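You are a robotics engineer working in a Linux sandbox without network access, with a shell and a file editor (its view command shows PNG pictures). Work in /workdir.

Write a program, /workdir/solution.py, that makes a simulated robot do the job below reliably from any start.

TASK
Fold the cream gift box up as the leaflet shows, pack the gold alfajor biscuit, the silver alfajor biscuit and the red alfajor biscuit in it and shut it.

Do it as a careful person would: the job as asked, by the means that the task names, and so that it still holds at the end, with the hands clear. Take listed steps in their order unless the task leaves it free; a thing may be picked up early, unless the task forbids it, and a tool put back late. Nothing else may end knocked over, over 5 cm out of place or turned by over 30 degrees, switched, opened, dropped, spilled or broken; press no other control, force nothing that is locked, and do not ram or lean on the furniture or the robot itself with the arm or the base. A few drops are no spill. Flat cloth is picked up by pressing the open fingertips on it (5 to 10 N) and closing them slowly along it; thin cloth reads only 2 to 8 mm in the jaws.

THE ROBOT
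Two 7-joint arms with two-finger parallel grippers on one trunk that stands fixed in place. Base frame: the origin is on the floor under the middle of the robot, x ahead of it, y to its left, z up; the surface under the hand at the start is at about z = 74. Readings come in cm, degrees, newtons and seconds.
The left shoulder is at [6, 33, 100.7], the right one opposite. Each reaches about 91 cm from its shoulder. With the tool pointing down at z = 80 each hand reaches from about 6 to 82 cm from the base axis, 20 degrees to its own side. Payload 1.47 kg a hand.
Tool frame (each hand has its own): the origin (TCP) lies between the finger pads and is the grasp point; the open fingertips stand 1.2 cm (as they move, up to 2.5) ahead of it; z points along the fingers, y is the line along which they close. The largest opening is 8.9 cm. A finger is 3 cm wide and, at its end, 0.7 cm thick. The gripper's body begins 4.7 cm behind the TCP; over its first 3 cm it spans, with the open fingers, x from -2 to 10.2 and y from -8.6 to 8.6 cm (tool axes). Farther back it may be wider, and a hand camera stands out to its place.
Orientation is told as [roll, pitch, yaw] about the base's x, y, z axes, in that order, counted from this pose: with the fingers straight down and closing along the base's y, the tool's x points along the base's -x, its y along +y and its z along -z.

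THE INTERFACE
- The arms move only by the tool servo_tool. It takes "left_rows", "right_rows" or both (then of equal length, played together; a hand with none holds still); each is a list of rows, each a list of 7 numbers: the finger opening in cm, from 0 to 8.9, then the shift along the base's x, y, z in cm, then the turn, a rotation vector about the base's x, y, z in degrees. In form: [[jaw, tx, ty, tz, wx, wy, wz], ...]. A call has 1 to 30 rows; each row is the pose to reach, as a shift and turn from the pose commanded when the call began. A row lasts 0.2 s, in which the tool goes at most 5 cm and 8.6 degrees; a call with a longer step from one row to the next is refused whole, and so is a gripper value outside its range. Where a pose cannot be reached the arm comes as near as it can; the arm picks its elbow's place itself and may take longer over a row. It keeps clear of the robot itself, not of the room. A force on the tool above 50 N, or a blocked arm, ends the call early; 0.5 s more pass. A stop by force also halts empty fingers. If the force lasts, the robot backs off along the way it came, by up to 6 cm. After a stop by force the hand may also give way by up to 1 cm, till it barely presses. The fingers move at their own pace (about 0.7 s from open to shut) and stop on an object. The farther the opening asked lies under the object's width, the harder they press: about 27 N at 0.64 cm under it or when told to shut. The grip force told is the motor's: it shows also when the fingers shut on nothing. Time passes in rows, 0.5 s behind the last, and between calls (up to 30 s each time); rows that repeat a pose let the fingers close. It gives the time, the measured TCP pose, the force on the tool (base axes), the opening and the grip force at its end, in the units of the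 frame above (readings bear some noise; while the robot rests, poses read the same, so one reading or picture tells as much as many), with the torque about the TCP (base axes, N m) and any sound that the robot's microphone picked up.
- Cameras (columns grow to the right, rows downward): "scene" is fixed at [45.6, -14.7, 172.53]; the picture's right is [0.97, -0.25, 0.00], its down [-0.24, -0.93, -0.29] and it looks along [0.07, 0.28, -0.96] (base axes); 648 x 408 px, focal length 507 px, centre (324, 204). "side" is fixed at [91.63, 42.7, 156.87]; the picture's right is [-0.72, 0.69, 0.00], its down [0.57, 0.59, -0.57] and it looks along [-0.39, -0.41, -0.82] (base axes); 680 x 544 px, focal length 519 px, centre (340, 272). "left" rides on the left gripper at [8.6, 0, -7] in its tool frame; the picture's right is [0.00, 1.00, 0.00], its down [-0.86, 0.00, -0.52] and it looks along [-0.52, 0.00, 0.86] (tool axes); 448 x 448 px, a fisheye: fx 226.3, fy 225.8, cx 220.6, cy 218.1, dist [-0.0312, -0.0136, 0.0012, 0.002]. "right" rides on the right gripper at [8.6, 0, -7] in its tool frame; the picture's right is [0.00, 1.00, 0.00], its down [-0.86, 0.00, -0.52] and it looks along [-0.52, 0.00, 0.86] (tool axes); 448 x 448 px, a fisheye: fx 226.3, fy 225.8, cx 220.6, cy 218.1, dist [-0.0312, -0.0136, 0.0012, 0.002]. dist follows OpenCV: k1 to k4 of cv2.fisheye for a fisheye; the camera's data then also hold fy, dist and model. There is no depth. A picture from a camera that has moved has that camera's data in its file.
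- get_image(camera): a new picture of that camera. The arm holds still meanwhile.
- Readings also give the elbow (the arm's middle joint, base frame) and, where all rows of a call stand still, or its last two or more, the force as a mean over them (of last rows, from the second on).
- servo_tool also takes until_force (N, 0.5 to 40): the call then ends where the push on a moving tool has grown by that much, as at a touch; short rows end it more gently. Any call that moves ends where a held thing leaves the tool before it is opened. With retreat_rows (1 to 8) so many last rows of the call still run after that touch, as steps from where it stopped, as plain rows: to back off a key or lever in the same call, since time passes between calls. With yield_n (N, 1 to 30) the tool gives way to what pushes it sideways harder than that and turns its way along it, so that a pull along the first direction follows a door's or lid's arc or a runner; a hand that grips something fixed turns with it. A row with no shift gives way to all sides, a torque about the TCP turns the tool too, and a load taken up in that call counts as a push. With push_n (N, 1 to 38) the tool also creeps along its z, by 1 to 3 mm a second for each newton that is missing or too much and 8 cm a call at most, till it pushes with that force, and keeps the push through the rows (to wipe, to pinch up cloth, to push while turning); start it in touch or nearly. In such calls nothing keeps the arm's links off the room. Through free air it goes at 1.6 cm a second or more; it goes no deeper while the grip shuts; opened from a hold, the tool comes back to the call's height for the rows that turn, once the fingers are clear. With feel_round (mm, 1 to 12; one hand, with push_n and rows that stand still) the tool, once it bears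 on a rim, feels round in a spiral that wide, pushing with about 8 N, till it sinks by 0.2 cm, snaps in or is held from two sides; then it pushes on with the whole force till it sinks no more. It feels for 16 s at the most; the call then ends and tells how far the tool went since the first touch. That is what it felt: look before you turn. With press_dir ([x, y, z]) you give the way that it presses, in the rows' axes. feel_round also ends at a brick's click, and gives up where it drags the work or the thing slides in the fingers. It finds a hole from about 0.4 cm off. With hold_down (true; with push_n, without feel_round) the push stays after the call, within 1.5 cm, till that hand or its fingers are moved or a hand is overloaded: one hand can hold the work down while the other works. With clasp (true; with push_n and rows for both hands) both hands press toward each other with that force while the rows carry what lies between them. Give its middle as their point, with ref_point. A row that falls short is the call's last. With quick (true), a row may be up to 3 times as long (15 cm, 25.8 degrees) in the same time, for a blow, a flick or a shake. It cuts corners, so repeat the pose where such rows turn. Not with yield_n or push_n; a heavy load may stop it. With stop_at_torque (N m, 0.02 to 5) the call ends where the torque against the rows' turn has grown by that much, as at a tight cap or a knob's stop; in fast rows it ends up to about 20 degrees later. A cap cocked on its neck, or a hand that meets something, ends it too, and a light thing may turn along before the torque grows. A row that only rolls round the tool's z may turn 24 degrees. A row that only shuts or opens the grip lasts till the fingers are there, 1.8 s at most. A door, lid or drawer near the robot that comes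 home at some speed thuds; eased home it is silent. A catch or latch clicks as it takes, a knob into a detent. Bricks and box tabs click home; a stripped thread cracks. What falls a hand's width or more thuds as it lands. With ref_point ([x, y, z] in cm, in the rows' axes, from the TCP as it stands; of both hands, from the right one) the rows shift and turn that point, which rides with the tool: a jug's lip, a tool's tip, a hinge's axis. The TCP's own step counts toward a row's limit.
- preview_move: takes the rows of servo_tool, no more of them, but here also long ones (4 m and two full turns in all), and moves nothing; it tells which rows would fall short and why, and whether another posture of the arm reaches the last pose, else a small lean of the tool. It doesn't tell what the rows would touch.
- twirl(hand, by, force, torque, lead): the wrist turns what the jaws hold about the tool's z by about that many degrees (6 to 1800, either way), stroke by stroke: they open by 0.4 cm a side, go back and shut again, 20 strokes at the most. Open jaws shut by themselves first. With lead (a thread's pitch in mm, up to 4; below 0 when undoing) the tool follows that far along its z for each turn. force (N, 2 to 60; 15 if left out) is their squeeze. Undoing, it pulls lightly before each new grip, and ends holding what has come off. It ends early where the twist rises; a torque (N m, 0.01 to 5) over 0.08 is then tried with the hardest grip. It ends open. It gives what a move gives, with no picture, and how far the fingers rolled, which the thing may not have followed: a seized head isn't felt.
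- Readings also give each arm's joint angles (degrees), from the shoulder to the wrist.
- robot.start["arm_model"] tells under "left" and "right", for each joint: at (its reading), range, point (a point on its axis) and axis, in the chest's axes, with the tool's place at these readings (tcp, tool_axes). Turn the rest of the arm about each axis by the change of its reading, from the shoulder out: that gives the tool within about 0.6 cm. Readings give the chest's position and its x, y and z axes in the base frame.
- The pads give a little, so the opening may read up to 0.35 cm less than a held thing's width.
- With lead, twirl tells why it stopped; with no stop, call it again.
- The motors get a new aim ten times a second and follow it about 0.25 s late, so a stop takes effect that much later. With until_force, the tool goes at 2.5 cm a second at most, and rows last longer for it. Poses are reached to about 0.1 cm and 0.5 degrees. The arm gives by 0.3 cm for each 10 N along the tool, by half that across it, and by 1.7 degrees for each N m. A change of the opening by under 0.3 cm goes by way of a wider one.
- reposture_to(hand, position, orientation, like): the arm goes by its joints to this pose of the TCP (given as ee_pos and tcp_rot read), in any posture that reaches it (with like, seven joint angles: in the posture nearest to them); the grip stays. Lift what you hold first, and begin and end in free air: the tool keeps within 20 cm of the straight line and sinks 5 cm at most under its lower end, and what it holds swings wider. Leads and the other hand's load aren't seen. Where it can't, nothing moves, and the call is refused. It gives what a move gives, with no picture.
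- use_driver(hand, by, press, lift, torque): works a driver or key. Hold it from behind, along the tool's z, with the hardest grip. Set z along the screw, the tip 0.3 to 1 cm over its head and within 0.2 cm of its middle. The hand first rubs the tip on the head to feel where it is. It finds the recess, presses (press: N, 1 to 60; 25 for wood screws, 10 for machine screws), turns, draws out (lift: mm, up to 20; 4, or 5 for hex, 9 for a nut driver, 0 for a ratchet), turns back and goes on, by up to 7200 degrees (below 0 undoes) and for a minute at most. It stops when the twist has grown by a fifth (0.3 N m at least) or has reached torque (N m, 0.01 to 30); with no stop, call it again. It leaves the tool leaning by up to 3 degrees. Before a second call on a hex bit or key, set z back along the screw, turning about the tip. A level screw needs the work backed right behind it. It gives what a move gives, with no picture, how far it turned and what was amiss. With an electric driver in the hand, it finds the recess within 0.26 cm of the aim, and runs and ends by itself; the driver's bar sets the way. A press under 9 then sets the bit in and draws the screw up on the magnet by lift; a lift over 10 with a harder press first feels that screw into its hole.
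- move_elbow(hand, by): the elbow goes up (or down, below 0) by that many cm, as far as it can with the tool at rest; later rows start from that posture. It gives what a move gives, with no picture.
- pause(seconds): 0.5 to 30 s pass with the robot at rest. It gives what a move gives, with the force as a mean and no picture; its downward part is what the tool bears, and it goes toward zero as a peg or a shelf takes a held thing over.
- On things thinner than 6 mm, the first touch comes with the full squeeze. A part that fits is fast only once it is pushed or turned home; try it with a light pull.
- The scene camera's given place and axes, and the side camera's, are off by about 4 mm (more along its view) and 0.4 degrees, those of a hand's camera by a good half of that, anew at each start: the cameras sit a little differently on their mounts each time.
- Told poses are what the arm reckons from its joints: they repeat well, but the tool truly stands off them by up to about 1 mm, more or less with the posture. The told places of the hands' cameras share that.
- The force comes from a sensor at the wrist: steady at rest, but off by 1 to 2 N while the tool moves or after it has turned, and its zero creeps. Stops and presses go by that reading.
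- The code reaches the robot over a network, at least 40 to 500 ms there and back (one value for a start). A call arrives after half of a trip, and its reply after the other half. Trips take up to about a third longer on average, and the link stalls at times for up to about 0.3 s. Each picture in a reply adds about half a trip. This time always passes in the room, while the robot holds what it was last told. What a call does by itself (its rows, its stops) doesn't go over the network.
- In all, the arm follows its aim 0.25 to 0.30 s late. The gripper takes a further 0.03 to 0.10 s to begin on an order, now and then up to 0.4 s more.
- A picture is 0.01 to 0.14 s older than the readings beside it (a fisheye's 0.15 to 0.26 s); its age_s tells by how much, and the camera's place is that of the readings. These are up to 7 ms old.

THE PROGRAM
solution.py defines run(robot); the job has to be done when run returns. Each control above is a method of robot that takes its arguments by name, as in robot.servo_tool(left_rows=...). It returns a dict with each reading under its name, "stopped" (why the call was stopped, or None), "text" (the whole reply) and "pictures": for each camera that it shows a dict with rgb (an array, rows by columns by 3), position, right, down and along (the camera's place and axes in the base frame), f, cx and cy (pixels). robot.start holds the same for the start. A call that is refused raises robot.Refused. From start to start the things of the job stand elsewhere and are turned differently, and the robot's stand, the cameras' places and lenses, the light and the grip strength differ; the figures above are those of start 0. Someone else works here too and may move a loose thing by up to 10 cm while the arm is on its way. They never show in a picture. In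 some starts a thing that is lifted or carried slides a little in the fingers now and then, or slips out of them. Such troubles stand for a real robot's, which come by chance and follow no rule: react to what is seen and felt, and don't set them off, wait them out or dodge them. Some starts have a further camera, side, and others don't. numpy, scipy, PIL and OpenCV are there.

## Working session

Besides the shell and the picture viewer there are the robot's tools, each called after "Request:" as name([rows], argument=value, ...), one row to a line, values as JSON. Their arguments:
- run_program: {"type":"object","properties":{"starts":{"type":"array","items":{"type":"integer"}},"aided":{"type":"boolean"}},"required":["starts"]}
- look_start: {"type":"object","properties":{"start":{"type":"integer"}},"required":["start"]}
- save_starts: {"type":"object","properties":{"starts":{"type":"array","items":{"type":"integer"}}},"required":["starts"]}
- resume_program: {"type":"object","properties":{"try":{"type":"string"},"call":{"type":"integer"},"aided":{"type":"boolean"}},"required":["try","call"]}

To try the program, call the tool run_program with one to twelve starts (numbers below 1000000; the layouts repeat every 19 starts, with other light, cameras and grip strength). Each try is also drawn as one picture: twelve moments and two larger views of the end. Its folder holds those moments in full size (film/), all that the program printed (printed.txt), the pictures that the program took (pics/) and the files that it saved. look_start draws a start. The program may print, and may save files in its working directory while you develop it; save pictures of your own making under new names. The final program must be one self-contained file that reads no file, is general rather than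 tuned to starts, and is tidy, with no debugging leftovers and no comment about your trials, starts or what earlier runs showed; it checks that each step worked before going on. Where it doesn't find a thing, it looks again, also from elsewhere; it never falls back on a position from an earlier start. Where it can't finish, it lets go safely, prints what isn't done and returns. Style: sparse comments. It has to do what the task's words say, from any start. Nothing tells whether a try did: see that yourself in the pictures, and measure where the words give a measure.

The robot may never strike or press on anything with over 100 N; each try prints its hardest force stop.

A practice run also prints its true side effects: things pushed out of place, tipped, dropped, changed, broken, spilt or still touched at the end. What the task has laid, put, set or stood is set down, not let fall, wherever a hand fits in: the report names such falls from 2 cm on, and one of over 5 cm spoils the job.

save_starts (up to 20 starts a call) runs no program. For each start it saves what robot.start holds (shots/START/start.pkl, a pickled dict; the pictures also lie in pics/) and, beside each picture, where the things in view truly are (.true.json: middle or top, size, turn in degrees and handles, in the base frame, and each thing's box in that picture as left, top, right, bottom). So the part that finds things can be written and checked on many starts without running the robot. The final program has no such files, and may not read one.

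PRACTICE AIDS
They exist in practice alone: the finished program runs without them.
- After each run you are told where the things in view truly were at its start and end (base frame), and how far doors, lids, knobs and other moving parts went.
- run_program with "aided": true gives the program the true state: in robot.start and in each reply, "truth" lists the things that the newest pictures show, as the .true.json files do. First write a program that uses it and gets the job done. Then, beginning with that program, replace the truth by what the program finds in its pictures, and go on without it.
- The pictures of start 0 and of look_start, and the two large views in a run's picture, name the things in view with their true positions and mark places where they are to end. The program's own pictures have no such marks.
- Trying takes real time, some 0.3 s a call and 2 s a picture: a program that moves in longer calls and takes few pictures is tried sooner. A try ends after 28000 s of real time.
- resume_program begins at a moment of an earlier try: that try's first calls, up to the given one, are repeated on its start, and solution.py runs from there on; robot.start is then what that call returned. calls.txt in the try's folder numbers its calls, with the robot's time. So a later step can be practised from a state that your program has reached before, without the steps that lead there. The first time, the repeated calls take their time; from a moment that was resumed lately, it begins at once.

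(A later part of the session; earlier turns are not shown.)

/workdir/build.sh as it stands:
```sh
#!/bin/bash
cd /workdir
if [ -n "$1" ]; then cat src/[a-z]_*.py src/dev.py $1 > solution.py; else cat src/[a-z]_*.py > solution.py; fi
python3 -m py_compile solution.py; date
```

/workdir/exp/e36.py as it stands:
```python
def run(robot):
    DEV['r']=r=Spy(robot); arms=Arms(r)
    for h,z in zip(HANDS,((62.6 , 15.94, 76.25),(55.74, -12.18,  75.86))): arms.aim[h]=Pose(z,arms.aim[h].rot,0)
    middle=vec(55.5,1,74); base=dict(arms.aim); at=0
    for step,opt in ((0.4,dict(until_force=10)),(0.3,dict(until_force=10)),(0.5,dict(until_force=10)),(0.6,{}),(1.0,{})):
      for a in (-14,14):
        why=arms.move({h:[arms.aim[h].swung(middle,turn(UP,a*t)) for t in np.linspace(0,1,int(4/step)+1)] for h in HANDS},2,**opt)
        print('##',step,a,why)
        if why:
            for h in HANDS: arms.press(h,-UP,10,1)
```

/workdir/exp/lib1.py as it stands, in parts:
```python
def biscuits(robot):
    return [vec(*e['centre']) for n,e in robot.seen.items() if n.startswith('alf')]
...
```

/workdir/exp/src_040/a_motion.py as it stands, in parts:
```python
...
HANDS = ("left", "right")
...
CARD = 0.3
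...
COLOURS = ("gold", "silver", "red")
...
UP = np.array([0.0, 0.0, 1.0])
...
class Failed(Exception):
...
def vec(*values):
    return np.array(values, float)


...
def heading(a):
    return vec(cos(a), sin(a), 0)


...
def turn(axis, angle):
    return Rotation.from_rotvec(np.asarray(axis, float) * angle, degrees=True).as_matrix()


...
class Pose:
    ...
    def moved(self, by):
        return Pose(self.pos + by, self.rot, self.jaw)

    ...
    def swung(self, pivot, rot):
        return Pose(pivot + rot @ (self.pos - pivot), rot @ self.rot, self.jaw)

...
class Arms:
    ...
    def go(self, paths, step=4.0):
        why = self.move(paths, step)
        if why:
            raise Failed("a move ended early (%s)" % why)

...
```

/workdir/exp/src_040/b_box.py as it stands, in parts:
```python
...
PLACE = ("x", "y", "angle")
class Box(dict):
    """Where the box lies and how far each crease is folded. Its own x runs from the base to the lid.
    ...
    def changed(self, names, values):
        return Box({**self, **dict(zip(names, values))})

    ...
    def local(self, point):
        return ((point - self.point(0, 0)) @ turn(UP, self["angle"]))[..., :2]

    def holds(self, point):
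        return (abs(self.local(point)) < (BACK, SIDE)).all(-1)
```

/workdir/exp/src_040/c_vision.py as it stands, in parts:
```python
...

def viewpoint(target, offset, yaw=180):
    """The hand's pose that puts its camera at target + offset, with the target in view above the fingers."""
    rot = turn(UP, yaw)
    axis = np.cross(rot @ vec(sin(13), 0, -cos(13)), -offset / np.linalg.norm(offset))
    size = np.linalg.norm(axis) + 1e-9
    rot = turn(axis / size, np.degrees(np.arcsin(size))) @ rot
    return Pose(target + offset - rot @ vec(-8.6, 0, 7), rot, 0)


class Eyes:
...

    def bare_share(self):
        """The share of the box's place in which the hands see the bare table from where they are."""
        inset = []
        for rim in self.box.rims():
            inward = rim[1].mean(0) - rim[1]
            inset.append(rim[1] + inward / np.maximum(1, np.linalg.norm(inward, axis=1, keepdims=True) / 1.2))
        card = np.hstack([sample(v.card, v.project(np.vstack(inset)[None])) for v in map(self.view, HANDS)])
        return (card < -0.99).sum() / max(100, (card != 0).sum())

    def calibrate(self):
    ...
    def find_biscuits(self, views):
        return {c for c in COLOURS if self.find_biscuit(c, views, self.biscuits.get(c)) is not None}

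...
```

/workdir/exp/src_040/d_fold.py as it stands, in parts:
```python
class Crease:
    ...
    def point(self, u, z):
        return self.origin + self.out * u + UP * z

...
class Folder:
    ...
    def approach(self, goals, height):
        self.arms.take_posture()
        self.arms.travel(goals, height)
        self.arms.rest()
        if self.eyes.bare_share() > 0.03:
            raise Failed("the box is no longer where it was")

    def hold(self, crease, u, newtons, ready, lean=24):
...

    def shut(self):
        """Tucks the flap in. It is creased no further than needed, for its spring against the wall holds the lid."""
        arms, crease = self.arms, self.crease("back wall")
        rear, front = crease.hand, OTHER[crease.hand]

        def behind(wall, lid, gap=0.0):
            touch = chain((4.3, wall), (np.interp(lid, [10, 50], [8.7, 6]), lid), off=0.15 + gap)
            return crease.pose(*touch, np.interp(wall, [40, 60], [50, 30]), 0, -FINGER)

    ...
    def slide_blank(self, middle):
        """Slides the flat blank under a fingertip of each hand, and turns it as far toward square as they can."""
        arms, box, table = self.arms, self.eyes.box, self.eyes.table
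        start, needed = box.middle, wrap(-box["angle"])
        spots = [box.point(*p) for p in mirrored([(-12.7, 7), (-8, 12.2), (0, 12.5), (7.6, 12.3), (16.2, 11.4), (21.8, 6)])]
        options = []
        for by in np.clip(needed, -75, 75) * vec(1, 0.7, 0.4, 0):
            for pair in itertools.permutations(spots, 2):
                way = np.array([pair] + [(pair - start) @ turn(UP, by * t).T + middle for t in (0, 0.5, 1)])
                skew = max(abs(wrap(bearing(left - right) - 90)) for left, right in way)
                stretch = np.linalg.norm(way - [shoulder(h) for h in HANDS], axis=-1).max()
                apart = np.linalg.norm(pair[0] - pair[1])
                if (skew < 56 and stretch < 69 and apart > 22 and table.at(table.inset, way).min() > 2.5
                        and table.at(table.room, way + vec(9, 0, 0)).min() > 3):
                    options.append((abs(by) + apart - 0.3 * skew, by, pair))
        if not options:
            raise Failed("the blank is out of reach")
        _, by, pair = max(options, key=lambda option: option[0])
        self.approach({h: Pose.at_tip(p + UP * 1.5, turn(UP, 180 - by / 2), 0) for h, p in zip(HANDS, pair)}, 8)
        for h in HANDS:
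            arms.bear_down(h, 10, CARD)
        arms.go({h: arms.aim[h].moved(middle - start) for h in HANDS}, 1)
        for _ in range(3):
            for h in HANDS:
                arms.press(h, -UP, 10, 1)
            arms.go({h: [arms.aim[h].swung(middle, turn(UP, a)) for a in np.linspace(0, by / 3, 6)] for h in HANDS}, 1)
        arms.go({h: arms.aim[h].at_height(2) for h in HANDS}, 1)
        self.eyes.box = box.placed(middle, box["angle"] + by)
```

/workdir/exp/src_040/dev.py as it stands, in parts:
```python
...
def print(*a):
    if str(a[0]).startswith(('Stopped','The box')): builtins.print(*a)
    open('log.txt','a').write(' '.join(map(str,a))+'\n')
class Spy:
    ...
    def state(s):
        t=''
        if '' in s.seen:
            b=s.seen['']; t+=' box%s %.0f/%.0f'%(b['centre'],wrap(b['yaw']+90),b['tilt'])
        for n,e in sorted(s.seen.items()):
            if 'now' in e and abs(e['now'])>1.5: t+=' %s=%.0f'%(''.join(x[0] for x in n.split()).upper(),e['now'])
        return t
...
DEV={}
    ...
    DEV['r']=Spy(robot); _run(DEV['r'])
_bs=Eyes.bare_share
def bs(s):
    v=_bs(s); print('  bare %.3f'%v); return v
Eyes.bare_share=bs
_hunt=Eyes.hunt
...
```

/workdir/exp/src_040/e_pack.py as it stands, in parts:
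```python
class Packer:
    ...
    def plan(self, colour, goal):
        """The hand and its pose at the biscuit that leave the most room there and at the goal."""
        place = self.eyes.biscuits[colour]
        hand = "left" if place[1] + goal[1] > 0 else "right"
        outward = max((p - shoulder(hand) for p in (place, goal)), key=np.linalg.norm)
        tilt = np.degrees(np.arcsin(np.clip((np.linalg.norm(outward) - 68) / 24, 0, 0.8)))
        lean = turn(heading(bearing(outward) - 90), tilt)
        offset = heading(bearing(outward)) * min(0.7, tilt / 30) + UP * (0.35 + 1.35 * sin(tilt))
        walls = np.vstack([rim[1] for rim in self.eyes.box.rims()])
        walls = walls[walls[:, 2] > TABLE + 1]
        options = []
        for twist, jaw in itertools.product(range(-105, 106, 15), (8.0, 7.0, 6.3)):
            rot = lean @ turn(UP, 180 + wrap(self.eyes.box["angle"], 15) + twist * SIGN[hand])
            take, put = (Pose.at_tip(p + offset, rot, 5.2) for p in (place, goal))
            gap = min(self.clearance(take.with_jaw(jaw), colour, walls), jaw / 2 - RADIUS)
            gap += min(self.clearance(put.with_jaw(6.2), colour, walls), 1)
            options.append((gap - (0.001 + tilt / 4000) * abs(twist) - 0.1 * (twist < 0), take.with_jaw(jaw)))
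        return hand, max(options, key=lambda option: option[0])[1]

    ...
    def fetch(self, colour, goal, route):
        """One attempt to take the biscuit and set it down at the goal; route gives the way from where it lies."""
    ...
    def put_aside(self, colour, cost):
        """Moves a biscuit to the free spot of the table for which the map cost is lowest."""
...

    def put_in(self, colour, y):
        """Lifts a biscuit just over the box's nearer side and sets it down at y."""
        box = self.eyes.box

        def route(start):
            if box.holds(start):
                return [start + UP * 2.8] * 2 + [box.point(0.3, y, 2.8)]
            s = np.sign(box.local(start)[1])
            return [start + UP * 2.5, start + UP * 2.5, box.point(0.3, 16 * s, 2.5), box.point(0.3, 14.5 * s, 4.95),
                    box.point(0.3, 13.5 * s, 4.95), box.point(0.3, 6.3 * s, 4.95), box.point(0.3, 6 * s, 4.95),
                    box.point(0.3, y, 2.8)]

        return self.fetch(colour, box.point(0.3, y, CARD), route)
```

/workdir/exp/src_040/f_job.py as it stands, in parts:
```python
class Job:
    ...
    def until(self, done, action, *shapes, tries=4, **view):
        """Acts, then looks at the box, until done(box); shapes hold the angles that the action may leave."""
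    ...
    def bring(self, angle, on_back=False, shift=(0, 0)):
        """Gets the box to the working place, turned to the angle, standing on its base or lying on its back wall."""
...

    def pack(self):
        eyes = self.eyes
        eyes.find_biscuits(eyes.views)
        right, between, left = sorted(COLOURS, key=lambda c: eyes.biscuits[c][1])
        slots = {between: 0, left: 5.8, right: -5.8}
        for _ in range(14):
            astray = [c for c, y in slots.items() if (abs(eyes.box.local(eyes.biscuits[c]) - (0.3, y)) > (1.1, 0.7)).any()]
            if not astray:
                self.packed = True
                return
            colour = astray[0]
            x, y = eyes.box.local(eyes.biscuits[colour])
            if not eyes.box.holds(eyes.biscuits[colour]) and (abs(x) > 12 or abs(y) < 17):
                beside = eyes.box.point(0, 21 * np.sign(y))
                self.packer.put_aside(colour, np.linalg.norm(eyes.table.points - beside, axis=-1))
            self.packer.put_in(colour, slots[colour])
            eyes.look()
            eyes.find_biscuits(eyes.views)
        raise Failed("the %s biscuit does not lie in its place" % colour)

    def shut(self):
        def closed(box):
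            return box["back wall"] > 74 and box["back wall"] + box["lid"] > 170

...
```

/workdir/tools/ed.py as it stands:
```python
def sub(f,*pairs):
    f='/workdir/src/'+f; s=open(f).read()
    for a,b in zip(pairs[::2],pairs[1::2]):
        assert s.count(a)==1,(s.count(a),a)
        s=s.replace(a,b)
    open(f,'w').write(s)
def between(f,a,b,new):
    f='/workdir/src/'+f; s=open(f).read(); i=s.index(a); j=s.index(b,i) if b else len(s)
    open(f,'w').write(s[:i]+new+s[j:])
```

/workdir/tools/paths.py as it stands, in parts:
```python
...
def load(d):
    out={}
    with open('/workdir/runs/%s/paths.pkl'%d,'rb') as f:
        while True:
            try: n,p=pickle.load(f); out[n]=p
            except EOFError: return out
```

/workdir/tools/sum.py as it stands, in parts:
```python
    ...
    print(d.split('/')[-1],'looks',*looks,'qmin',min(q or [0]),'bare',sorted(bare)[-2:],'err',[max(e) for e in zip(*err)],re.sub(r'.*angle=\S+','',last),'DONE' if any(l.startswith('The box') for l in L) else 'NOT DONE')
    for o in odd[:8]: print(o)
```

Request:
resume_program(try="040_start14", call=34, aided=true)

```text
start 14: the program ran to its end; ended at 104 s after 29 calls; force stops 0; side effects: gift is still touched; gift left dust is still touched; gift right side is still touched; picture: runs/043_start14/film.png
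truly, at the start (base frame, cm): cream gift box middle [58.9, -1.4, 74.1], turned -28.0 degrees; alfajor biscuit middle [51.1, 29.9, 74.9], turned -167.0 degrees; cream gift box inside top [59.0, -1.2, 74.3], turned -28.0 degrees; alfajor biscuit middle [70.9, -22.5, 74.9], turned 142.0 degrees; alfajor biscuit middle [75.2, 28.6, 74.9], turned 118.0 degrees; cream gift box inner wall middle [52.9, -12.6, 74.1], turned to -0.0 degrees (shut 90.0, open 0.0); cream gift box wall top middle [54.0, -10.5, 74.1], turned to -0.0 degrees (shut 90.0, open 0.0); cream gift box left front ear middle [44.3, -2.6, 74.1], turned to -0.0 degrees (shut 90.0, open 0.0); cream gift box front wall middle [55.2, -8.3, 74.1], turned to -0.0 degrees (shut 90.0, open 0.0); cream gift box left lid wing middle [56.3, 17.5, 74.1], turned to 0.0 degrees (shut 90.0, open 0.0); cream gift box left back ear middle [51.8, 11.3, 74.1], turned to 0.0 degrees (shut 90.0, open 0.0); cream gift box left side middle [48.1, 4.5, 74.1], turned to 0.0 degrees (shut 90.0, open 0.0); cream gift box right front ear middle [65.9, -14.3, 74.1], turned to -0.0 degrees (shut 90.0, open 0.0); cream gift box right side middle [69.8, -7.2, 74.1], turned to 0.0 degrees (shut 90.0, open 0.0); cream gift box lid middle [66.1, 11.9, 74.1], turned to -0.0 degrees (shut 90.0, open 0.0); cream gift box back wall middle [62.6, 5.5, 74.1], turned to -0.0 degrees (shut 90.0, open 0.0)
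truly, at the end (base frame, cm): cream gift box middle [54.1, -1.5, 74.1], turned -67.0 degrees; alfajor biscuit middle [51.1, 29.9, 74.9], turned -167.0 degrees; cream gift box inside top [54.2, -1.4, 74.3], turned -67.0 degrees; alfajor biscuit middle [70.9, -22.5, 74.9], turned 142.0 degrees; alfajor biscuit middle [75.2, 28.6, 74.9], turned 118.0 degrees; cream gift box left lid wing middle [63.9, 14.9, 74.1], turned to -0.1 degrees (shut 90.0, open 0.0); cream gift box right side middle [58.9, -12.8, 74.1], turned to 0.0 degrees (shut 90.0, open 0.0); cream gift box right front ear middle [51.5, -15.9, 74.2], turned to 0.1 degrees (shut 90.0, open 0.0); cream gift box left back ear middle [56.4, 12.9, 74.2], turned to 0.2 degrees (shut 90.0, open 0.0); cream gift box right back ear middle [66.0, -9.8, 74.2], turned to 0.3 degrees (shut 90.0, open 0.0); cream gift box lid middle [68.0, 4.4, 74.1], turned to -0.0 degrees (shut 90.0, open 0.0); cream gift box front wall middle [46.9, -4.5, 74.2], turned to 0.0 degrees (shut 90.0, open 0.0); cream gift box lid flap middle [74.3, 7.1, 74.2], turned to 0.5 degrees (shut 90.0, open 0.0); cream gift box wall top middle [44.6, -5.5, 74.2], turned to -0.0 degrees (shut 90.0, open 0.0); cream gift box back wall middle [61.3, 1.6, 74.1], turned to 0.0 degrees (shut 90.0, open 0.0); cream gift box inner wall middle [42.3, -6.5, 74.2], turned to -0.0 degrees (shut 90.0, open 0.0)
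truly, parts that move: cream gift box inner wall turns from 90 (shut) to 0 (open) degrees: -0 at the start, -0 to -0 on the way, -0 at the end; cream gift box wall top turns from 90 (shut) to 0 (open) degrees: -0 at the start, -0 to -0 on the way, -0 at the end; cream gift box left front ear turns from 90 (shut) to 0 (open) degrees: -0 at the start, -0 to -0 on the way, -0 at the end; cream gift box front wall turns from 90 (shut) to 0 (open) degrees: -0 at the start, -0 to 0.1 on the way, 0 at the end; cream gift box left lid wing turns from 90 (shut) to 0 (open) degrees: 0 at the start, -0.1 to 0 on the way, -0.1 at the end; cream gift box left back ear turns from 90 (shut) to 0 (open) degrees: 0 at the start, 0 to 0.2 on the way, 0.2 at the end; cream gift box left side turns from 90 (shut) to 0 (open) degrees: 0 at the start, 0 to 0 on the way, 0 at the end; cream gift box right front ear turns from 90 (shut) to 0 (open) degrees: -0 at the start, -0 to 0.1 on the way, 0.1 at the end
```

```bash
cd /workdir && cut -c1-150 runs/043_start14/log.txt | grep -v '^   !'
```

```text
1 62s __init__ Fl(-4 3 9) Fr(4 -1 12) box[53.2, -1.9, 74.1] 28/0
2 63s run L(63.1 15.8 0.24 w0.0) Fl(-0 -0 2) R(55.9 -12.2 0.24 w0.0) box[53.1, -1.8, 74.1] 25/0
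## 0.4 -14 stopped in row 4 (right hand): the force on the tool changed by as much as was asked; the commanded pose now lies on the row's line, as far
3 64s press L(63.2 15.7 0.23 w0.0) Fl(-2 0 8) box[53.2, -1.8, 74.2] 25/0
4 66s press L(63.2 15.7 0.22 w0.0) Fl(-3 2 10)
5 67s press Fl(-2 2 10) R(55.9 -12.1 0.21 w0.0) Fr(-4 -3 12) box[53.2, -1.8, 74.1] 25/0
6 68s press Fl(-2 2 10) R(55.9 -12.1 0.21 w0.0) Fr(-4 -3 10)
7 70s run L(63.0 15.9 0.27 w0.0) Fl(-0 1 1) R(56.2 -12.0 0.23 w0.0) box[53.3, -1.8, 74.2] 26/0
## 0.4 14 stopped in row 4 (right hand): the force on the tool changed by as much as was asked; the commanded pose now lies on the row's line, as far 
8 71s press L(63.0 15.9 0.24 w0.0) Fl(-3 2 8)
9 72s press L(63.1 15.8 0.22 w0.0) Fl(-3 2 10)
10 74s press Fl(-3 2 10) R(56.3 -12.0 0.21 w0.0) Fr(-4 -4 11) box[53.3, -1.8, 74.1] 26/0
11 76s run L(63.7 15.5 0.26 w0.0) Fl(-0 -0 2) R(56.1 -12.1 0.25 w0.0) box[53.4, -1.8, 74.1] 24/0
## 0.3 -14 stopped in row 6 (right hand): the force on the tool changed by as much as was asked; the commanded pose now lies on the row's line, as far
12 77s press L(63.8 15.5 0.23 w0.0) Fl(-2 1 8) box[53.5, -1.8, 74.1] 24/0
13 78s press L(63.9 15.5 0.22 w0.0) Fl(-4 2 11) box[53.5, -1.8, 74.2] 24/0
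14 79s press Fl(-3 2 10) R(56.2 -12.0 0.20 w0.0) Fr(-4 -3 12) box[53.5, -1.8, 74.1] 24/0
15 80s press Fl(-3 2 10) R(56.2 -12.0 0.20 w0.0) Fr(-4 -3 10)
16 82s run L(63.7 15.7 0.27 w0.0) R(56.5 -12.0 0.24 w0.0) box[53.6, -1.8, 74.2] 25/0
## 0.3 14 stopped in row 5 (right hand): the force on the tool changed by as much as was asked; the commanded pose now lies on the row's line, as far 
17 84s press L(63.8 15.6 0.24 w0.0) Fl(-3 2 10) box[53.7, -1.8, 74.2] 25/0
18 85s press Fl(-3 2 9) R(56.5 -12.0 0.22 w0.0) Fr(-4 -3 11) box[53.7, -1.8, 74.1] 25/0
19 87s run L(64.1 15.5 0.24 w0.0) Fl(-0 -0 1) R(56.4 -12.0 0.25 w0.0) box[53.7, -1.7, 74.1] 23/0
## 0.5 -14 stopped in row 4 (right hand): the force on the tool changed by as much as was asked; the commanded pose now lies on the row's line, as far
20 88s press L(64.2 15.4 0.22 w0.0) Fl(-3 2 9) box[53.8, -1.8, 74.2] 23/0
21 90s press Fl(-2 1 9) R(56.4 -11.9 0.20 w0.0) Fr(-4 -4 11) box[53.8, -1.8, 74.1] 23/0
22 91s run L(64.2 15.6 0.28 w0.0) R(56.6 -11.8 0.22 w0.0) box[53.9, -1.7, 74.2] 24/0
## 0.5 14 stopped in row 4 (right hand): the force on the tool changed by as much as was asked; the commanded pose now lies on the row's line, as far 
23 92s press L(64.2 15.5 0.24 w0.0) Fl(-2 2 9) box[53.9, -1.8, 74.1] 24/0
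24 94s press Fl(-2 2 9) R(56.6 -11.8 0.20 w0.0) Fr(-4 -4 12)
25 95s press Fl(-2 2 9) R(56.6 -11.8 0.20 w0.0) Fr(-4 -3 10)
26 97s run L(67.4 13.1 0.23 w0.0) Fl(-4 3 10) R(53.9 -11.8 0.23 w0.0) Fr(2 -1 8) box[53.7, -1.5, 74.1] 14/0
## 0.6 -14 None
27 100s run L(64.4 15.4 0.25 w0.0) Fl(2 -1 8) R(56.6 -11.7 0.21 w0.0) Fr(-5 -2 12) box[54.0, -1.6, 74.1] 24/0
## 0.6 14 None
28 102s run L(67.5 13.0 0.24 w0.0) Fl(-3 3 10) R(53.9 -11.8 0.21 w0.0) Fr(3 -1 9) box[53.8, -1.4, 74.1] 13/0
## 1.0 -14 None
29 104s run L(64.4 15.3 0.25 w0.0) Fl(2 -2 8) R(56.6 -11.8 0.22 w0.0) Fr(-5 -2 14) box[54.1, -1.5, 74.1] 23/0
## 1.0 14 None
```

```bash
cd /workdir; tools/L 040_start12 38 58 130; python3 - <<'P'
import sys; sys.path.insert(0,'tools'); from paths import load
import numpy as np
from scipy.spatial.transform import Rotation as R
P=load('040_start12'); h='left'
rows=[[4.95,*np.round(p[0]-P[43][h][-1][0],3).tolist(),0,0,0] for p in P[44][h]]
print(rows)
open('exp/e36.py','w').write('''
def run(robot):
    DEV['r']=r=Spy(robot); J=4.75
    x=r.servo_tool(left_rows=[[J,0,0,0,0,0,0]]*3); print(x['left_grasp_force'],x['left_gripper_width'])
    x=r.servo_tool(left_rows=[[J]+q[1:] for q in %r]); print(x['left_grasp_force'],x['left_gripper_width'])
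    r.get_image(camera='left'); print([e['centre'] for n,e in r.seen.items() if n.startswith('alf')])
'''%rows)
P
./build.sh exp/e36.py
```

```text
38 55s fetch L(58.6 18.3 8.08 w8.0) R(47.0 -29.0 22.51 w0.0) w0.00 g22.7
  b red [58.56 18.28] [-0.14  0.18]
41 57s fetch L(58.5 18.2 6.04 w8.0)
42 60s fetch L(58.6 18.3 1.00 w8.0)
43 61s fetch L(58.6 18.3 0.31 w5.1) w5.13 g4.1
44 64s fetch L(63.6 29.5 1.51 w4.9) w4.91 g0.0
   ! ['stopped in row 9 (left hand): the held thing left the tool; the commanded pose is now the measured one']
45 66s fetch L(63.6 29.3 1.79 w6.2)
46 67s fetch L(63.5 29.3 7.71 w6.2)
  b red [63.27 29.7 ] [-0.13  0.3 ]
49 72s pair L(46.2 2.2 21.18 w0.0) R(46.2 -18.8 21.24 w0.0)
== 52 fit q0.75 err(-0.05 -0.23 -0.1) x=53.7 y=-4.7 angle=-109.1
57 83s approach L(41.8 -0.6 1.50 w0.0) R(40.8 -23.3 1.50 w0.0)
  bare 0.000
[[4.95, 0.0, 0.0, 1.2, 0, 0, 0], [4.95, 0.0, 0.0, 1.2, 0, 0, 0], [4.95, 0.777, 1.746, 1.2, 0, 0, 0], [4.95, 1.553, 3.492, 1.2, 0, 0, 0], [4.95, 2.33, 5.237, 1.2, 0, 0, 0], [4.95, 3.106, 6.983, 1.2, 0, 0, 0], [4.95, 3.883, 8.729, 1.2, 0, 0, 0], [4.95, 4.66, 10.475, 1.2, 0, 0, 0], [4.95, 5.436, 12.22, 1.2, 0, 0, 0]]
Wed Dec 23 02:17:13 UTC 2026
```

Request:
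resume_program(try="040_start12", call=42, aided=true)

```text
start 12: the program ran to its end; ended at 65 s after 3 calls; force stops 0; side effects: alfajor red is still touched; picture: runs/044_start12/film.png
truly, at the start (base frame, cm): cream gift box middle [53.7, -4.5, 74.1], turned 161.0 degrees; alfajor biscuit middle [52.9, 27.0, 74.9], turned 148.0 degrees; cream gift box inside top [53.7, -4.7, 74.3], turned 161.0 degrees; alfajor biscuit middle [56.8, -33.7, 74.9], turned 89.0 degrees; alfajor biscuit middle [58.7, 18.1, 74.9], turned 4.0 degrees; cream gift box right lid wing middle [38.1, -15.3, 74.1], turned to 0.0 degrees (shut 90.0, open 0.0); cream gift box lid middle [48.8, -18.8, 74.1], turned to -0.0 degrees (shut 90.0, open 0.0); cream gift box lid flap middle [46.5, -25.3, 74.1], turned to 0.0 degrees (shut 90.0, open 0.0); cream gift box right front ear middle [44.8, 7.1, 74.1], turned to -0.0 degrees (shut 90.0, open 0.0); cream gift box back wall middle [51.2, -11.9, 74.1], turned to -0.0 degrees (shut 90.0, open 0.0); cream gift box right back ear middle [39.6, -7.8, 74.1], turned to 0.0 degrees (shut 90.0, open 0.0); cream gift box right side middle [42.1, -0.5, 74.1], turned to 0.0 degrees (shut 90.0, open 0.0); cream gift box inner wall middle [57.9, 7.6, 74.1], turned to -0.0 degrees (shut 90.0, open 0.0); cream gift box left lid wing middle [59.3, -22.7, 74.1], turned to 0.0 degrees (shut 90.0, open 0.0); cream gift box wall top middle [57.1, 5.3, 74.1], turned to -0.0 degrees (shut 90.0, open 0.0); cream gift box front wall middle [56.3, 2.9, 74.1], turned to -0.0 degrees (shut 90.0, open 0.0)
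truly, at the end (base frame, cm): cream gift box middle [53.7, -4.5, 74.1], turned 161.0 degrees; alfajor biscuit middle [53.3, 32.5, 74.9], turned 148.0 degrees; cream gift box inside top [53.7, -4.7, 74.3], turned 161.0 degrees; alfajor biscuit middle [56.8, -33.7, 74.9], turned 89.0 degrees; alfajor biscuit middle [64.1, 30.5, 76.0], turned 4.0 degrees; cream gift box inner wall middle [57.9, 7.6, 74.1], turned to -0.0 degrees (shut 90.0, open 0.0); cream gift box lid flap middle [46.5, -25.3, 74.1], turned to 0.0 degrees (shut 90.0, open 0.0); cream gift box wall top middle [57.1, 5.3, 74.1], turned to -0.0 degrees (shut 90.0, open 0.0); cream gift box lid middle [48.8, -18.8, 74.1], turned to -0.0 degrees (shut 90.0, open 0.0); cream gift box left lid wing middle [59.3, -22.7, 74.1], turned to 0.0 degrees (shut 90.0, open 0.0); cream gift box front wall middle [56.3, 2.9, 74.1], turned to -0.0 degrees (shut 90.0, open 0.0); cream gift box right lid wing middle [38.1, -15.3, 74.1], turned to 0.0 degrees (shut 90.0, open 0.0); cream gift box back wall middle [51.2, -11.9, 74.1], turned to -0.0 degrees (shut 90.0, open 0.0); cream gift box right front ear middle [44.8, 7.1, 74.1], turned to -0.0 degrees (shut 90.0, open 0.0); cream gift box left front ear middle [68.0, -0.9, 74.1], turned to -0.0 degrees (shut 90.0, open 0.0); cream gift box left back ear middle [62.8, -15.9, 74.1], turned to 0.0 degrees (shut 90.0, open 0.0)
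truly, parts that move: cream gift box right lid wing turns from 90 (shut) to 0 (open) degrees: 0 at the start, 0 to 0 on the way, 0 at the end; cream gift box lid turns from 90 (shut) to 0 (open) degrees: -0 at the start, -0 to -0 on the way, -0 at the end; cream gift box lid flap turns from 90 (shut) to 0 (open) degrees: 0 at the start, 0 to 0 on the way, 0 at the end; cream gift box right front ear turns from 90 (shut) to 0 (open) degrees: -0 at the start, -0 to -0 on the way, -0 at the end; cream gift box back wall turns from 90 (shut) to 0 (open) degrees: -0 at the start, -0 to -0 on the way, -0 at the end; cream gift box right back ear turns from 90 (shut) to 0 (open) degrees: 0 at the start, 0 to 0 on the way, 0 at the end; cream gift box right side turns from 90 (shut) to 0 (open) degrees: 0 at the start, 0 to 0 on the way, 0 at the end; cream gift box inner wall turns from 90 (shut) to 0 (open) degrees: -0 at the start, -0 to -0 on the way, -0 at the end
```

```bash
cd /workdir && cut -c1-150 runs/044_start12/log.txt
```

```text
1 62s run L(58.6 18.3 0.34 w5.0) box[53.7, -4.5, 74.1] -109/0
9.8 5.05
2 64s run L(64.0 30.5 1.52 w5.0)
9.5 5.05
[[53.3, 32.5, 74.9], [56.8, -33.7, 74.9], [64.1, 30.5, 76.0]]
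```

```bash
cd /workdir && sed -i 's/J=4.75/J=4.95/' exp/e36.py && ./build.sh exp/e36.py
```

```text
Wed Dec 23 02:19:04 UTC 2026
```

Request:
resume_program(try="040_start12", call=42, aided=true)

```text
start 12: the program ran to its end; ended at 64 s after 3 calls; force stops 0; side effects: alfajor red is still touched; picture: runs/045_start12/film.png
truly, at the start (base frame, cm): cream gift box middle [53.7, -4.5, 74.1], turned 161.0 degrees; alfajor biscuit middle [52.9, 27.0, 74.9], turned 148.0 degrees; cream gift box inside top [53.7, -4.7, 74.3], turned 161.0 degrees; alfajor biscuit middle [56.8, -33.7, 74.9], turned 89.0 degrees; alfajor biscuit middle [58.7, 18.1, 74.9], turned 4.0 degrees; cream gift box right lid wing middle [38.1, -15.3, 74.1], turned to 0.0 degrees (shut 90.0, open 0.0); cream gift box lid middle [48.8, -18.8, 74.1], turned to -0.0 degrees (shut 90.0, open 0.0); cream gift box lid flap middle [46.5, -25.3, 74.1], turned to 0.0 degrees (shut 90.0, open 0.0); cream gift box right front ear middle [44.8, 7.1, 74.1], turned to -0.0 degrees (shut 90.0, open 0.0); cream gift box back wall middle [51.2, -11.9, 74.1], turned to -0.0 degrees (shut 90.0, open 0.0); cream gift box right back ear middle [39.6, -7.8, 74.1], turned to 0.0 degrees (shut 90.0, open 0.0); cream gift box right side middle [42.1, -0.5, 74.1], turned to 0.0 degrees (shut 90.0, open 0.0); cream gift box inner wall middle [57.9, 7.6, 74.1], turned to -0.0 degrees (shut 90.0, open 0.0); cream gift box left lid wing middle [59.3, -22.7, 74.1], turned to 0.0 degrees (shut 90.0, open 0.0); cream gift box wall top middle [57.1, 5.3, 74.1], turned to -0.0 degrees (shut 90.0, open 0.0); cream gift box front wall middle [56.3, 2.9, 74.1], turned to -0.0 degrees (shut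 90.0, open 0.0)
truly, at the end (base frame, cm): cream gift box middle [53.7, -4.5, 74.1], turned 161.0 degrees; alfajor biscuit middle [53.3, 32.5, 74.9], turned 148.0 degrees; cream gift box inside top [53.7, -4.7, 74.3], turned 161.0 degrees; alfajor biscuit middle [56.8, -33.7, 74.9], turned 89.0 degrees; alfajor biscuit middle [64.1, 30.5, 76.1], turned 4.0 degrees; cream gift box inner wall middle [57.9, 7.6, 74.1], turned to -0.0 degrees (shut 90.0, open 0.0); cream gift box lid flap middle [46.5, -25.3, 74.1], turned to 0.0 degrees (shut 90.0, open 0.0); cream gift box wall top middle [57.1, 5.3, 74.1], turned to -0.0 degrees (shut 90.0, open 0.0); cream gift box lid middle [48.8, -18.8, 74.1], turned to -0.0 degrees (shut 90.0, open 0.0); cream gift box left lid wing middle [59.3, -22.7, 74.1], turned to 0.0 degrees (shut 90.0, open 0.0); cream gift box front wall middle [56.3, 2.9, 74.1], turned to -0.0 degrees (shut 90.0, open 0.0); cream gift box right lid wing middle [38.1, -15.3, 74.1], turned to 0.0 degrees (shut 90.0, open 0.0); cream gift box back wall middle [51.2, -11.9, 74.1], turned to -0.0 degrees (shut 90.0, open 0.0); cream gift box right front ear middle [44.8, 7.1, 74.1], turned to -0.0 degrees (shut 90.0, open 0.0); cream gift box left front ear middle [68.0, -0.9, 74.1], turned to -0.0 degrees (shut 90.0, open 0.0); cream gift box left back ear middle [62.8, -15.9, 74.1], turned to 0.0 degrees (shut 90.0, open 0.0)
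truly, parts that move: cream gift box right lid wing turns from 90 (shut) to 0 (open) degrees: 0 at the start, 0 to 0 on the way, 0 at the end; cream gift box lid turns from 90 (shut) to 0 (open) degrees: -0 at the start, -0 to -0 on the way, -0 at the end; cream gift box lid flap turns from 90 (shut) to 0 (open) degrees: 0 at the start, 0 to 0 on the way, 0 at the end; cream gift box right front ear turns from 90 (shut) to 0 (open) degrees: -0 at the start, -0 to -0 on the way, -0 at the end; cream gift box back wall turns from 90 (shut) to 0 (open) degrees: -0 at the start, -0 to -0 on the way, -0 at the end; cream gift box right back ear turns from 90 (shut) to 0 (open) degrees: 0 at the start, 0 to 0 on the way, 0 at the end; cream gift box right side turns from 90 (shut) to 0 (open) degrees: 0 at the start, 0 to 0 on the way, 0 at the end; cream gift box inner wall turns from 90 (shut) to 0 (open) degrees: -0 at the start, -0 to -0 on the way, -0 at the end
```

```bash
cd /workdir && cut -c1-150 runs/045_start12/log.txt; echo; cut -c1-150 runs/035_start9/log.txt; cut -c1-150 runs/036_start9/log.txt;  grep -h "fetch.*w[45]\." runs/037_start9/log.txt runs/031_start{9,2,15,8}/log.txt | grep -o "w[45]\.[0-9]" | tr '\n' ' '; for s in runs/040_*; do echo $s $(grep -oh "w[45]\.[0-9][0-9] g[0-9.]*" $s/log.txt | awk '{w=substr($1,2); g=substr($2,2); if(g>1){n++; W+=w; G+=g}} END{print n,W/n,G/n}') $(grep -oh "w0.00 g[0-9.]*" $s/log.txt | tail -1); done
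```

```text
1 61s run L(58.6 18.3 0.32 w5.1) box[53.7, -4.5, 74.1] -109/0
3.6 5.13
2 64s run L(64.0 30.5 1.58 w5.1)
3.4 5.13
[[53.3, 32.5, 74.9], [56.8, -33.7, 74.9], [64.1, 30.5, 76.1]]

>> 5.8 5.81 0.1
>> 5.4 5.41 0.0
>> 5.1 5.12 0.2
>> 5.8 5.81 0.0
>> 5.3 5.31 0.0
>> 5.0 5.05 0.2
>> 5.8 5.81 0.0
>> 5.2 5.21 0.0
>> 4.9 4.92 0.0
>> 5.8 5.81 0.1
>> 4.8 4.88 0.7
>> 5.8 5.84 0.0
>> 4.7 4.75 1.5
>> 4.4 4.69 6.5
>> 5.3 5.28 0.1 [ 0.2 -0.1  0.2] 5.28 0.0 [([51.4, 25.8, 74.9], [5.3, 5.3, 1.8])]
>> 5.0 5.08 0.8 [-0.1  0.   0. ] 5.08 0.7 [([51.4, 25.8, 75.9], [5.3, 5.3, 1.8])]
w5.2 w5.2 w5.2 w5.2 w5.2 w5.2 w5.2 w5.2 w5.2 w5.2 w5.2 w5.2 w5.2 w5.2 w5.2 w4.7 w4.7 w4.7 w4.8 w4.8 w4.8 w4.7 w4.7 w4.8 w4.8 w4.8 w4.8 w4.7 w4.7 w4.7 w4.9 w4.9 w4.9 w4.9 w4.9 w4.9 w4.8 w4.8 w4.8 w4.8 w4.8 w4.8 w4.8 w4.8 w4.8 w4.9 w4.9 w4.9 w4.9 w4.8 w4.8 w4.9 w4.9 w4.9 w5.0 w5.0 w5.0 w4.9 w4.9 w4.9 w4.8 w4.8 w4.8 w5.1 w5.1 w5.1 w5.0 w5.0 w5.0 w5.0 w5.0 w5.0 w5.1 w5.0 w5.0 w5.0 w5.0 w5.0 w5.0 w5.0 w5.0 runs/040_start1 18 5.12 4.02222 w0.00 g22.2
runs/040_start10 15 5.16 4.12667 w0.00 g22.9
runs/040_start11 18 5.13167 3.81667 w0.00 g22.1
runs/040_start12 16 5.1525 4.4625 w0.00 g22.8
runs/040_start14 15 5.128 4.78 w0.00 g22.3
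runs/040_start16 18 5.15278 3.17222 w0.00 g17.1
runs/040_start17 23 5.13 4.18261 w0.00 g22.9
runs/040_start18 18 5.15 3.93333 w0.00 g21.4
runs/040_start3 22 5.15 3.89091 w0.00 g22.5
runs/040_start5 18 5.15333 3.76111 w0.00 g20.7
runs/040_start6 15 5.13 4.21333 w0.00 g22.9
```

```bash
cd /workdir; cat > tools/clear.py <<'P'
import sys,glob; sys.path.insert(0,'/workdir/tools'); from paths import load
import numpy as np
np.set_printoptions(precision=1,suppress=True,linewidth=200)
def balls(pos,rot,jaw):
    fl=np.sqrt(5.5**2-(jaw/2-0.9)**2)-2.95; tip=pos-rot[:,2]*fl; h=jaw/2; B=[]
    j=np.array([h+2.6,6.05]); p=np.array([3.5,6.05+fl+2.95]); d=(p-j)/5.5; n=np.array([d[1],-d[0]]); b=(j+p)/2+n*2.2-d*0.8
    for s in (1,-1):
        for x in (-1,1):
            B+=[(x,s*(h+.35),.35,.35),(x,s*(h+.5),2.5,.5),(x,s*(h+.8),4.4,.8),(x,s*j[0],j[1],.8),(x,s*b[0],b[1],.9),(x,s*(b[0]+j[0])/2,(b[1]+j[1])/2,.8),(x,s*p[0],p[1],1.5)]
    B+=[(0,0,fl+z,4) for z in (11,14,18,22)]+[(0,0,fl+25,5.5),(-8.6,0,fl+7,2.5)]
    B=np.array(B); return tip+B[:,:3]@rot.T,B[:,3]
res={};J={}
for d in sorted(glob.glob('/workdir/runs/%s_*'%sys.argv[1])):
    P=load(d.split('/')[-1]); names={}
    for l in open(d+'/joints.txt'):
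        e=eval(l); names[e[0]]=e[1]
        if e[0]>5:
            for k,q in (('L',e[2]),('R',e[6])): J.setdefault(k,[]).append(q)
    for n,p in P.items():
        for a,b in zip(p['left'],p['right']):
            (ca,ra),(cb,rb)=balls(*a),balls(*b); g=(np.linalg.norm(ca[:,None]-cb,axis=-1)-ra[:,None]-rb).min()
            res[names.get(n)]=min(res.get(names.get(n),(99,)),(round(float(g),1),d[-7:],n))
for k,v in sorted(res.items(),key=lambda x:x[1])[:9]: print(k,v)
for k,v in J.items(): print(k,np.min(v,0),np.max(v,0))
def T(y,z,lean,jaw):
    from scipy.spatial.transform import Rotation as R
    r=R.from_euler('zx',[180,-lean],degrees=True).as_matrix(); return balls(np.array([0,y,z])+r[:,2]*(np.sqrt(5.5**2-(jaw/2-0.9)**2)-2.95),r,jaw)
for jaw in (2.1,3.5):
    (ca,ra),(cb,rb)=T(-1.3,.45,38,0),T(-7.9,1.3,6,jaw); print('known hit',(np.linalg.norm(ca[:,None]-cb,axis=-1)-ra[:,None]-rb).min())
c,r=T(0,0,0,8.9); print('open half width',(c[:,1]+r).max())
P
python3 tools/clear.py 040
```

```text
pry (0.6, 'start18', 286)
roll_in (1.0, '_start1', 226)
ears (1.2, '_start1', 134)
fold_up (1.4, '_start5', 348)
raise_back (1.8, 'start10', 290)
approach (1.9, '_start1', 266)
bear_down (1.9, '_start1', 270)
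press (2.3, '_start1', 316)
pair (2.6, '_start6', 371)
L [-119.8  -18.8   20.1   57.6  -88.1   16.6  -11.1] [  2.9  76.5 128.5 149.4  44.1  82.9 156.6]
R [-118.3   12.8   38.1   53.8  -75.8   12.1    5.6] [ 26.5  78.6 128.5 151.   11.7 110.3 150.1]
known hit -0.6987491116396649
known hit -1.1021362649616715
open half width 8.371720741267234
```

```bash
cd /workdir && python3 - <<'P'
exec(open('tools/ed.py').read())
between('f_job.py','    def pack(self):','    def shut(self):','''    def pack(self):
        eyes = self.eyes
        y = 5.8 if eyes.biscuits["silver"][1] > eyes.biscuits["red"][1] else -5.8
        slots = {"gold": vec(0.3, 0), "silver": vec(0.3, y), "red": vec(0.3, -y)}

        def astray():
            """The biscuits that are outside, or in the way of the flap, a wing or another biscuit."""
            eyes.find_biscuits(eyes.views)
            at = {c: eyes.box.local(eyes.biscuits[c]) for c in COLOURS}
            clear = {c: p for c, p in at.items() if -0.9 < p[0] < 3 and abs(p[1]) < 6.6}
            taken = {**slots, **clear}
            gap = {c: min(np.linalg.norm(at[c] - p) for other, p in taken.items() if other != c) for c in COLOURS}
            return [c for c in COLOURS if c not in clear or gap[c] < 5.2 and np.linalg.norm(at[c] - slots[c]) > 0.7]

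        self.until(lambda box: not astray(), lambda: self.packer.put_in(astray()[0], slots), tries=14)
        self.packed = True

''')
sub('f_job.py','box["back wall"] > 74 and','box["back wall"] > 68 and')
s=open('src/e_pack.py').read()
s=s[:s.index('    def put_in(')]+'''    def put_in(self, colour, slots):
        """Lifts a biscuit just over the box's nearer side and sets it down in its slot."""
        eyes, box, (x, y) = self.eyes, self.eyes.box, slots[colour]
        ahead, aside = box.local(eyes.biscuits[colour])
        if not box.holds(eyes.biscuits[colour]) and (abs(ahead) > 12 or abs(aside) < 12.5 + 4.5 * (ahead > 3)):
            self.put_aside(colour, np.linalg.norm(eyes.table.points - box.point(0, 21 * np.sign(aside)), axis=-1))

        def route(start):
            if box.holds(start):
                return [start + UP * 2.8] * 2 + [box.point(x, y, 2.8)]
            s = np.sign(box.local(start)[1])
            over = [box.point(x, u * s, z) for u, z in ((16, 2.5), (14.5, 4.9), (13.5, 4.9), (6.3, 4.9), (6, 4.9))]
            return [start + UP * 2.5] * 2 + over + [box.point(x, y, 2.8)]

        self.fetch(colour, box.point(x, y, CARD), route)
'''
open('src/e_pack.py','w').write(s)
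sub('e_pack.py','''        place = self.eyes.biscuits[colour]
        take = take.moved(place - before)
''','''        if self.eyes.box.holds(goal):
            self.eyes.check_box()
        place = self.eyes.biscuits[colour]
        take = take.moved(place - before)
''')
sub('c_vision.py','''    def bare_share(self):
        """The share of the box's place in which the hands see the bare table from where they are."""''','''    def check_box(self):
        """Fails if the hands, from where they are, see the bare table where the box should be."""''',
'''        return (card < -0.99).sum() / max(100, (card != 0).sum())
''','''        if bare_share(card) > 0.03:
            raise Failed("the box is no longer where it was")
''','''def viewpoint(target''','''def bare_share(card):
    return (card < -0.99).sum() / max(100, (card != 0).sum())


def viewpoint(target''')
sub('d_fold.py','''        if self.eyes.bare_share() > 0.03:
            raise Failed("the box is no longer where it was")
''','''        self.eyes.check_box()
''',"moved(middle - start) for h in HANDS}, 1)","moved(middle - start) for h in HANDS}, 0.5)",
"""            arms.go({h: [arms.aim[h].swung(middle, turn(UP, a)) for a in np.linspace(0, by / 3, 6)] for h in HANDS}, 1)""",
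"""            arms.go({h: [arms.aim[h].swung(middle, turn(UP, by * i / 15)) for i in range(1, 6)] for h in HANDS}, 0.5)""")
sub('dev.py','''_bs=Eyes.bare_share
def bs(s):
    v=_bs(s); print('  bare %.3f'%v); return v
Eyes.bare_share=bs''','''_bs=bare_share
def bare_share(c):
    v=_bs(c); print('  bare %.3f'%v); return v''')
P
cat > exp/inj.py <<'P'
_fold=Job.fold; CNT=itertools.count(); RNG=np.random.default_rng(1)
def fold(job,done,action,*shapes,place=(0,),**view):
    k=next(CNT); key=int(DEV['r'].start['left_ee_pos'][0]*100)
    if k==0: DEV['rng']=np.random.default_rng(key)
    todo=[(k+key)%2==0]
    def act():
        if todo.pop() if todo else False:
            e=job.eyes; old,views=Box(e.box),e.views; rng=DEV['rng']; a=rng.uniform(-100,100); d=heading(a)[:2]*rng.uniform(3,9); t=rng.uniform(-15,15)
            p=list(place)+[False,(0,0)][len(place)-1:]
            print('## INJECT fold',k,d,round(t))
            job.bring(p[0]+t,p[1],d+p[2]); e.box=e.box.changed(PLACE,[old[n] for n in PLACE]); e.views=views
        action()
    _fold(job,done,act,*shapes,place=place,**view)
Job.fold=fold
_run2=run
def run(robot):
    _run2(robot); r=DEV['r']
    for i in range(4):
        r.pause(seconds=30); r.get_image(camera='scene'); print('  end',r.state())
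P
tools/dev.sh && cat exp/cfg.py exp/inj.py > exp/cfg2.py && ./build.sh exp/cfg2.py; python3 -c "
import pickle
for s in range(8): print(s,int(pickle.load(open('shots/%d/start.pkl'%s,'rb'))['left_ee_pos'][0]*100)%2,end='; ')"; sed -i 's/for o in odd\[:8\]/for o in [o for o in odd if "left the tool" not in o][:14]/' tools/sum.py
```

```text
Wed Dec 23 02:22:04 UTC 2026
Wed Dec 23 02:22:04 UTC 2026
0 0; 1 1; 2 1; 3 0; 4 0; 5 1; 6 1; 7 1; 
```

```bash
cd /workdir && sed -i 's/abs(aside) < 12.5 + 4.5 \* (ahead > 3))/abs(aside) < 12.5)/' src/e_pack.py && ./build.sh exp/cfg2.py
```

```text
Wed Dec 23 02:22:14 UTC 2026
```

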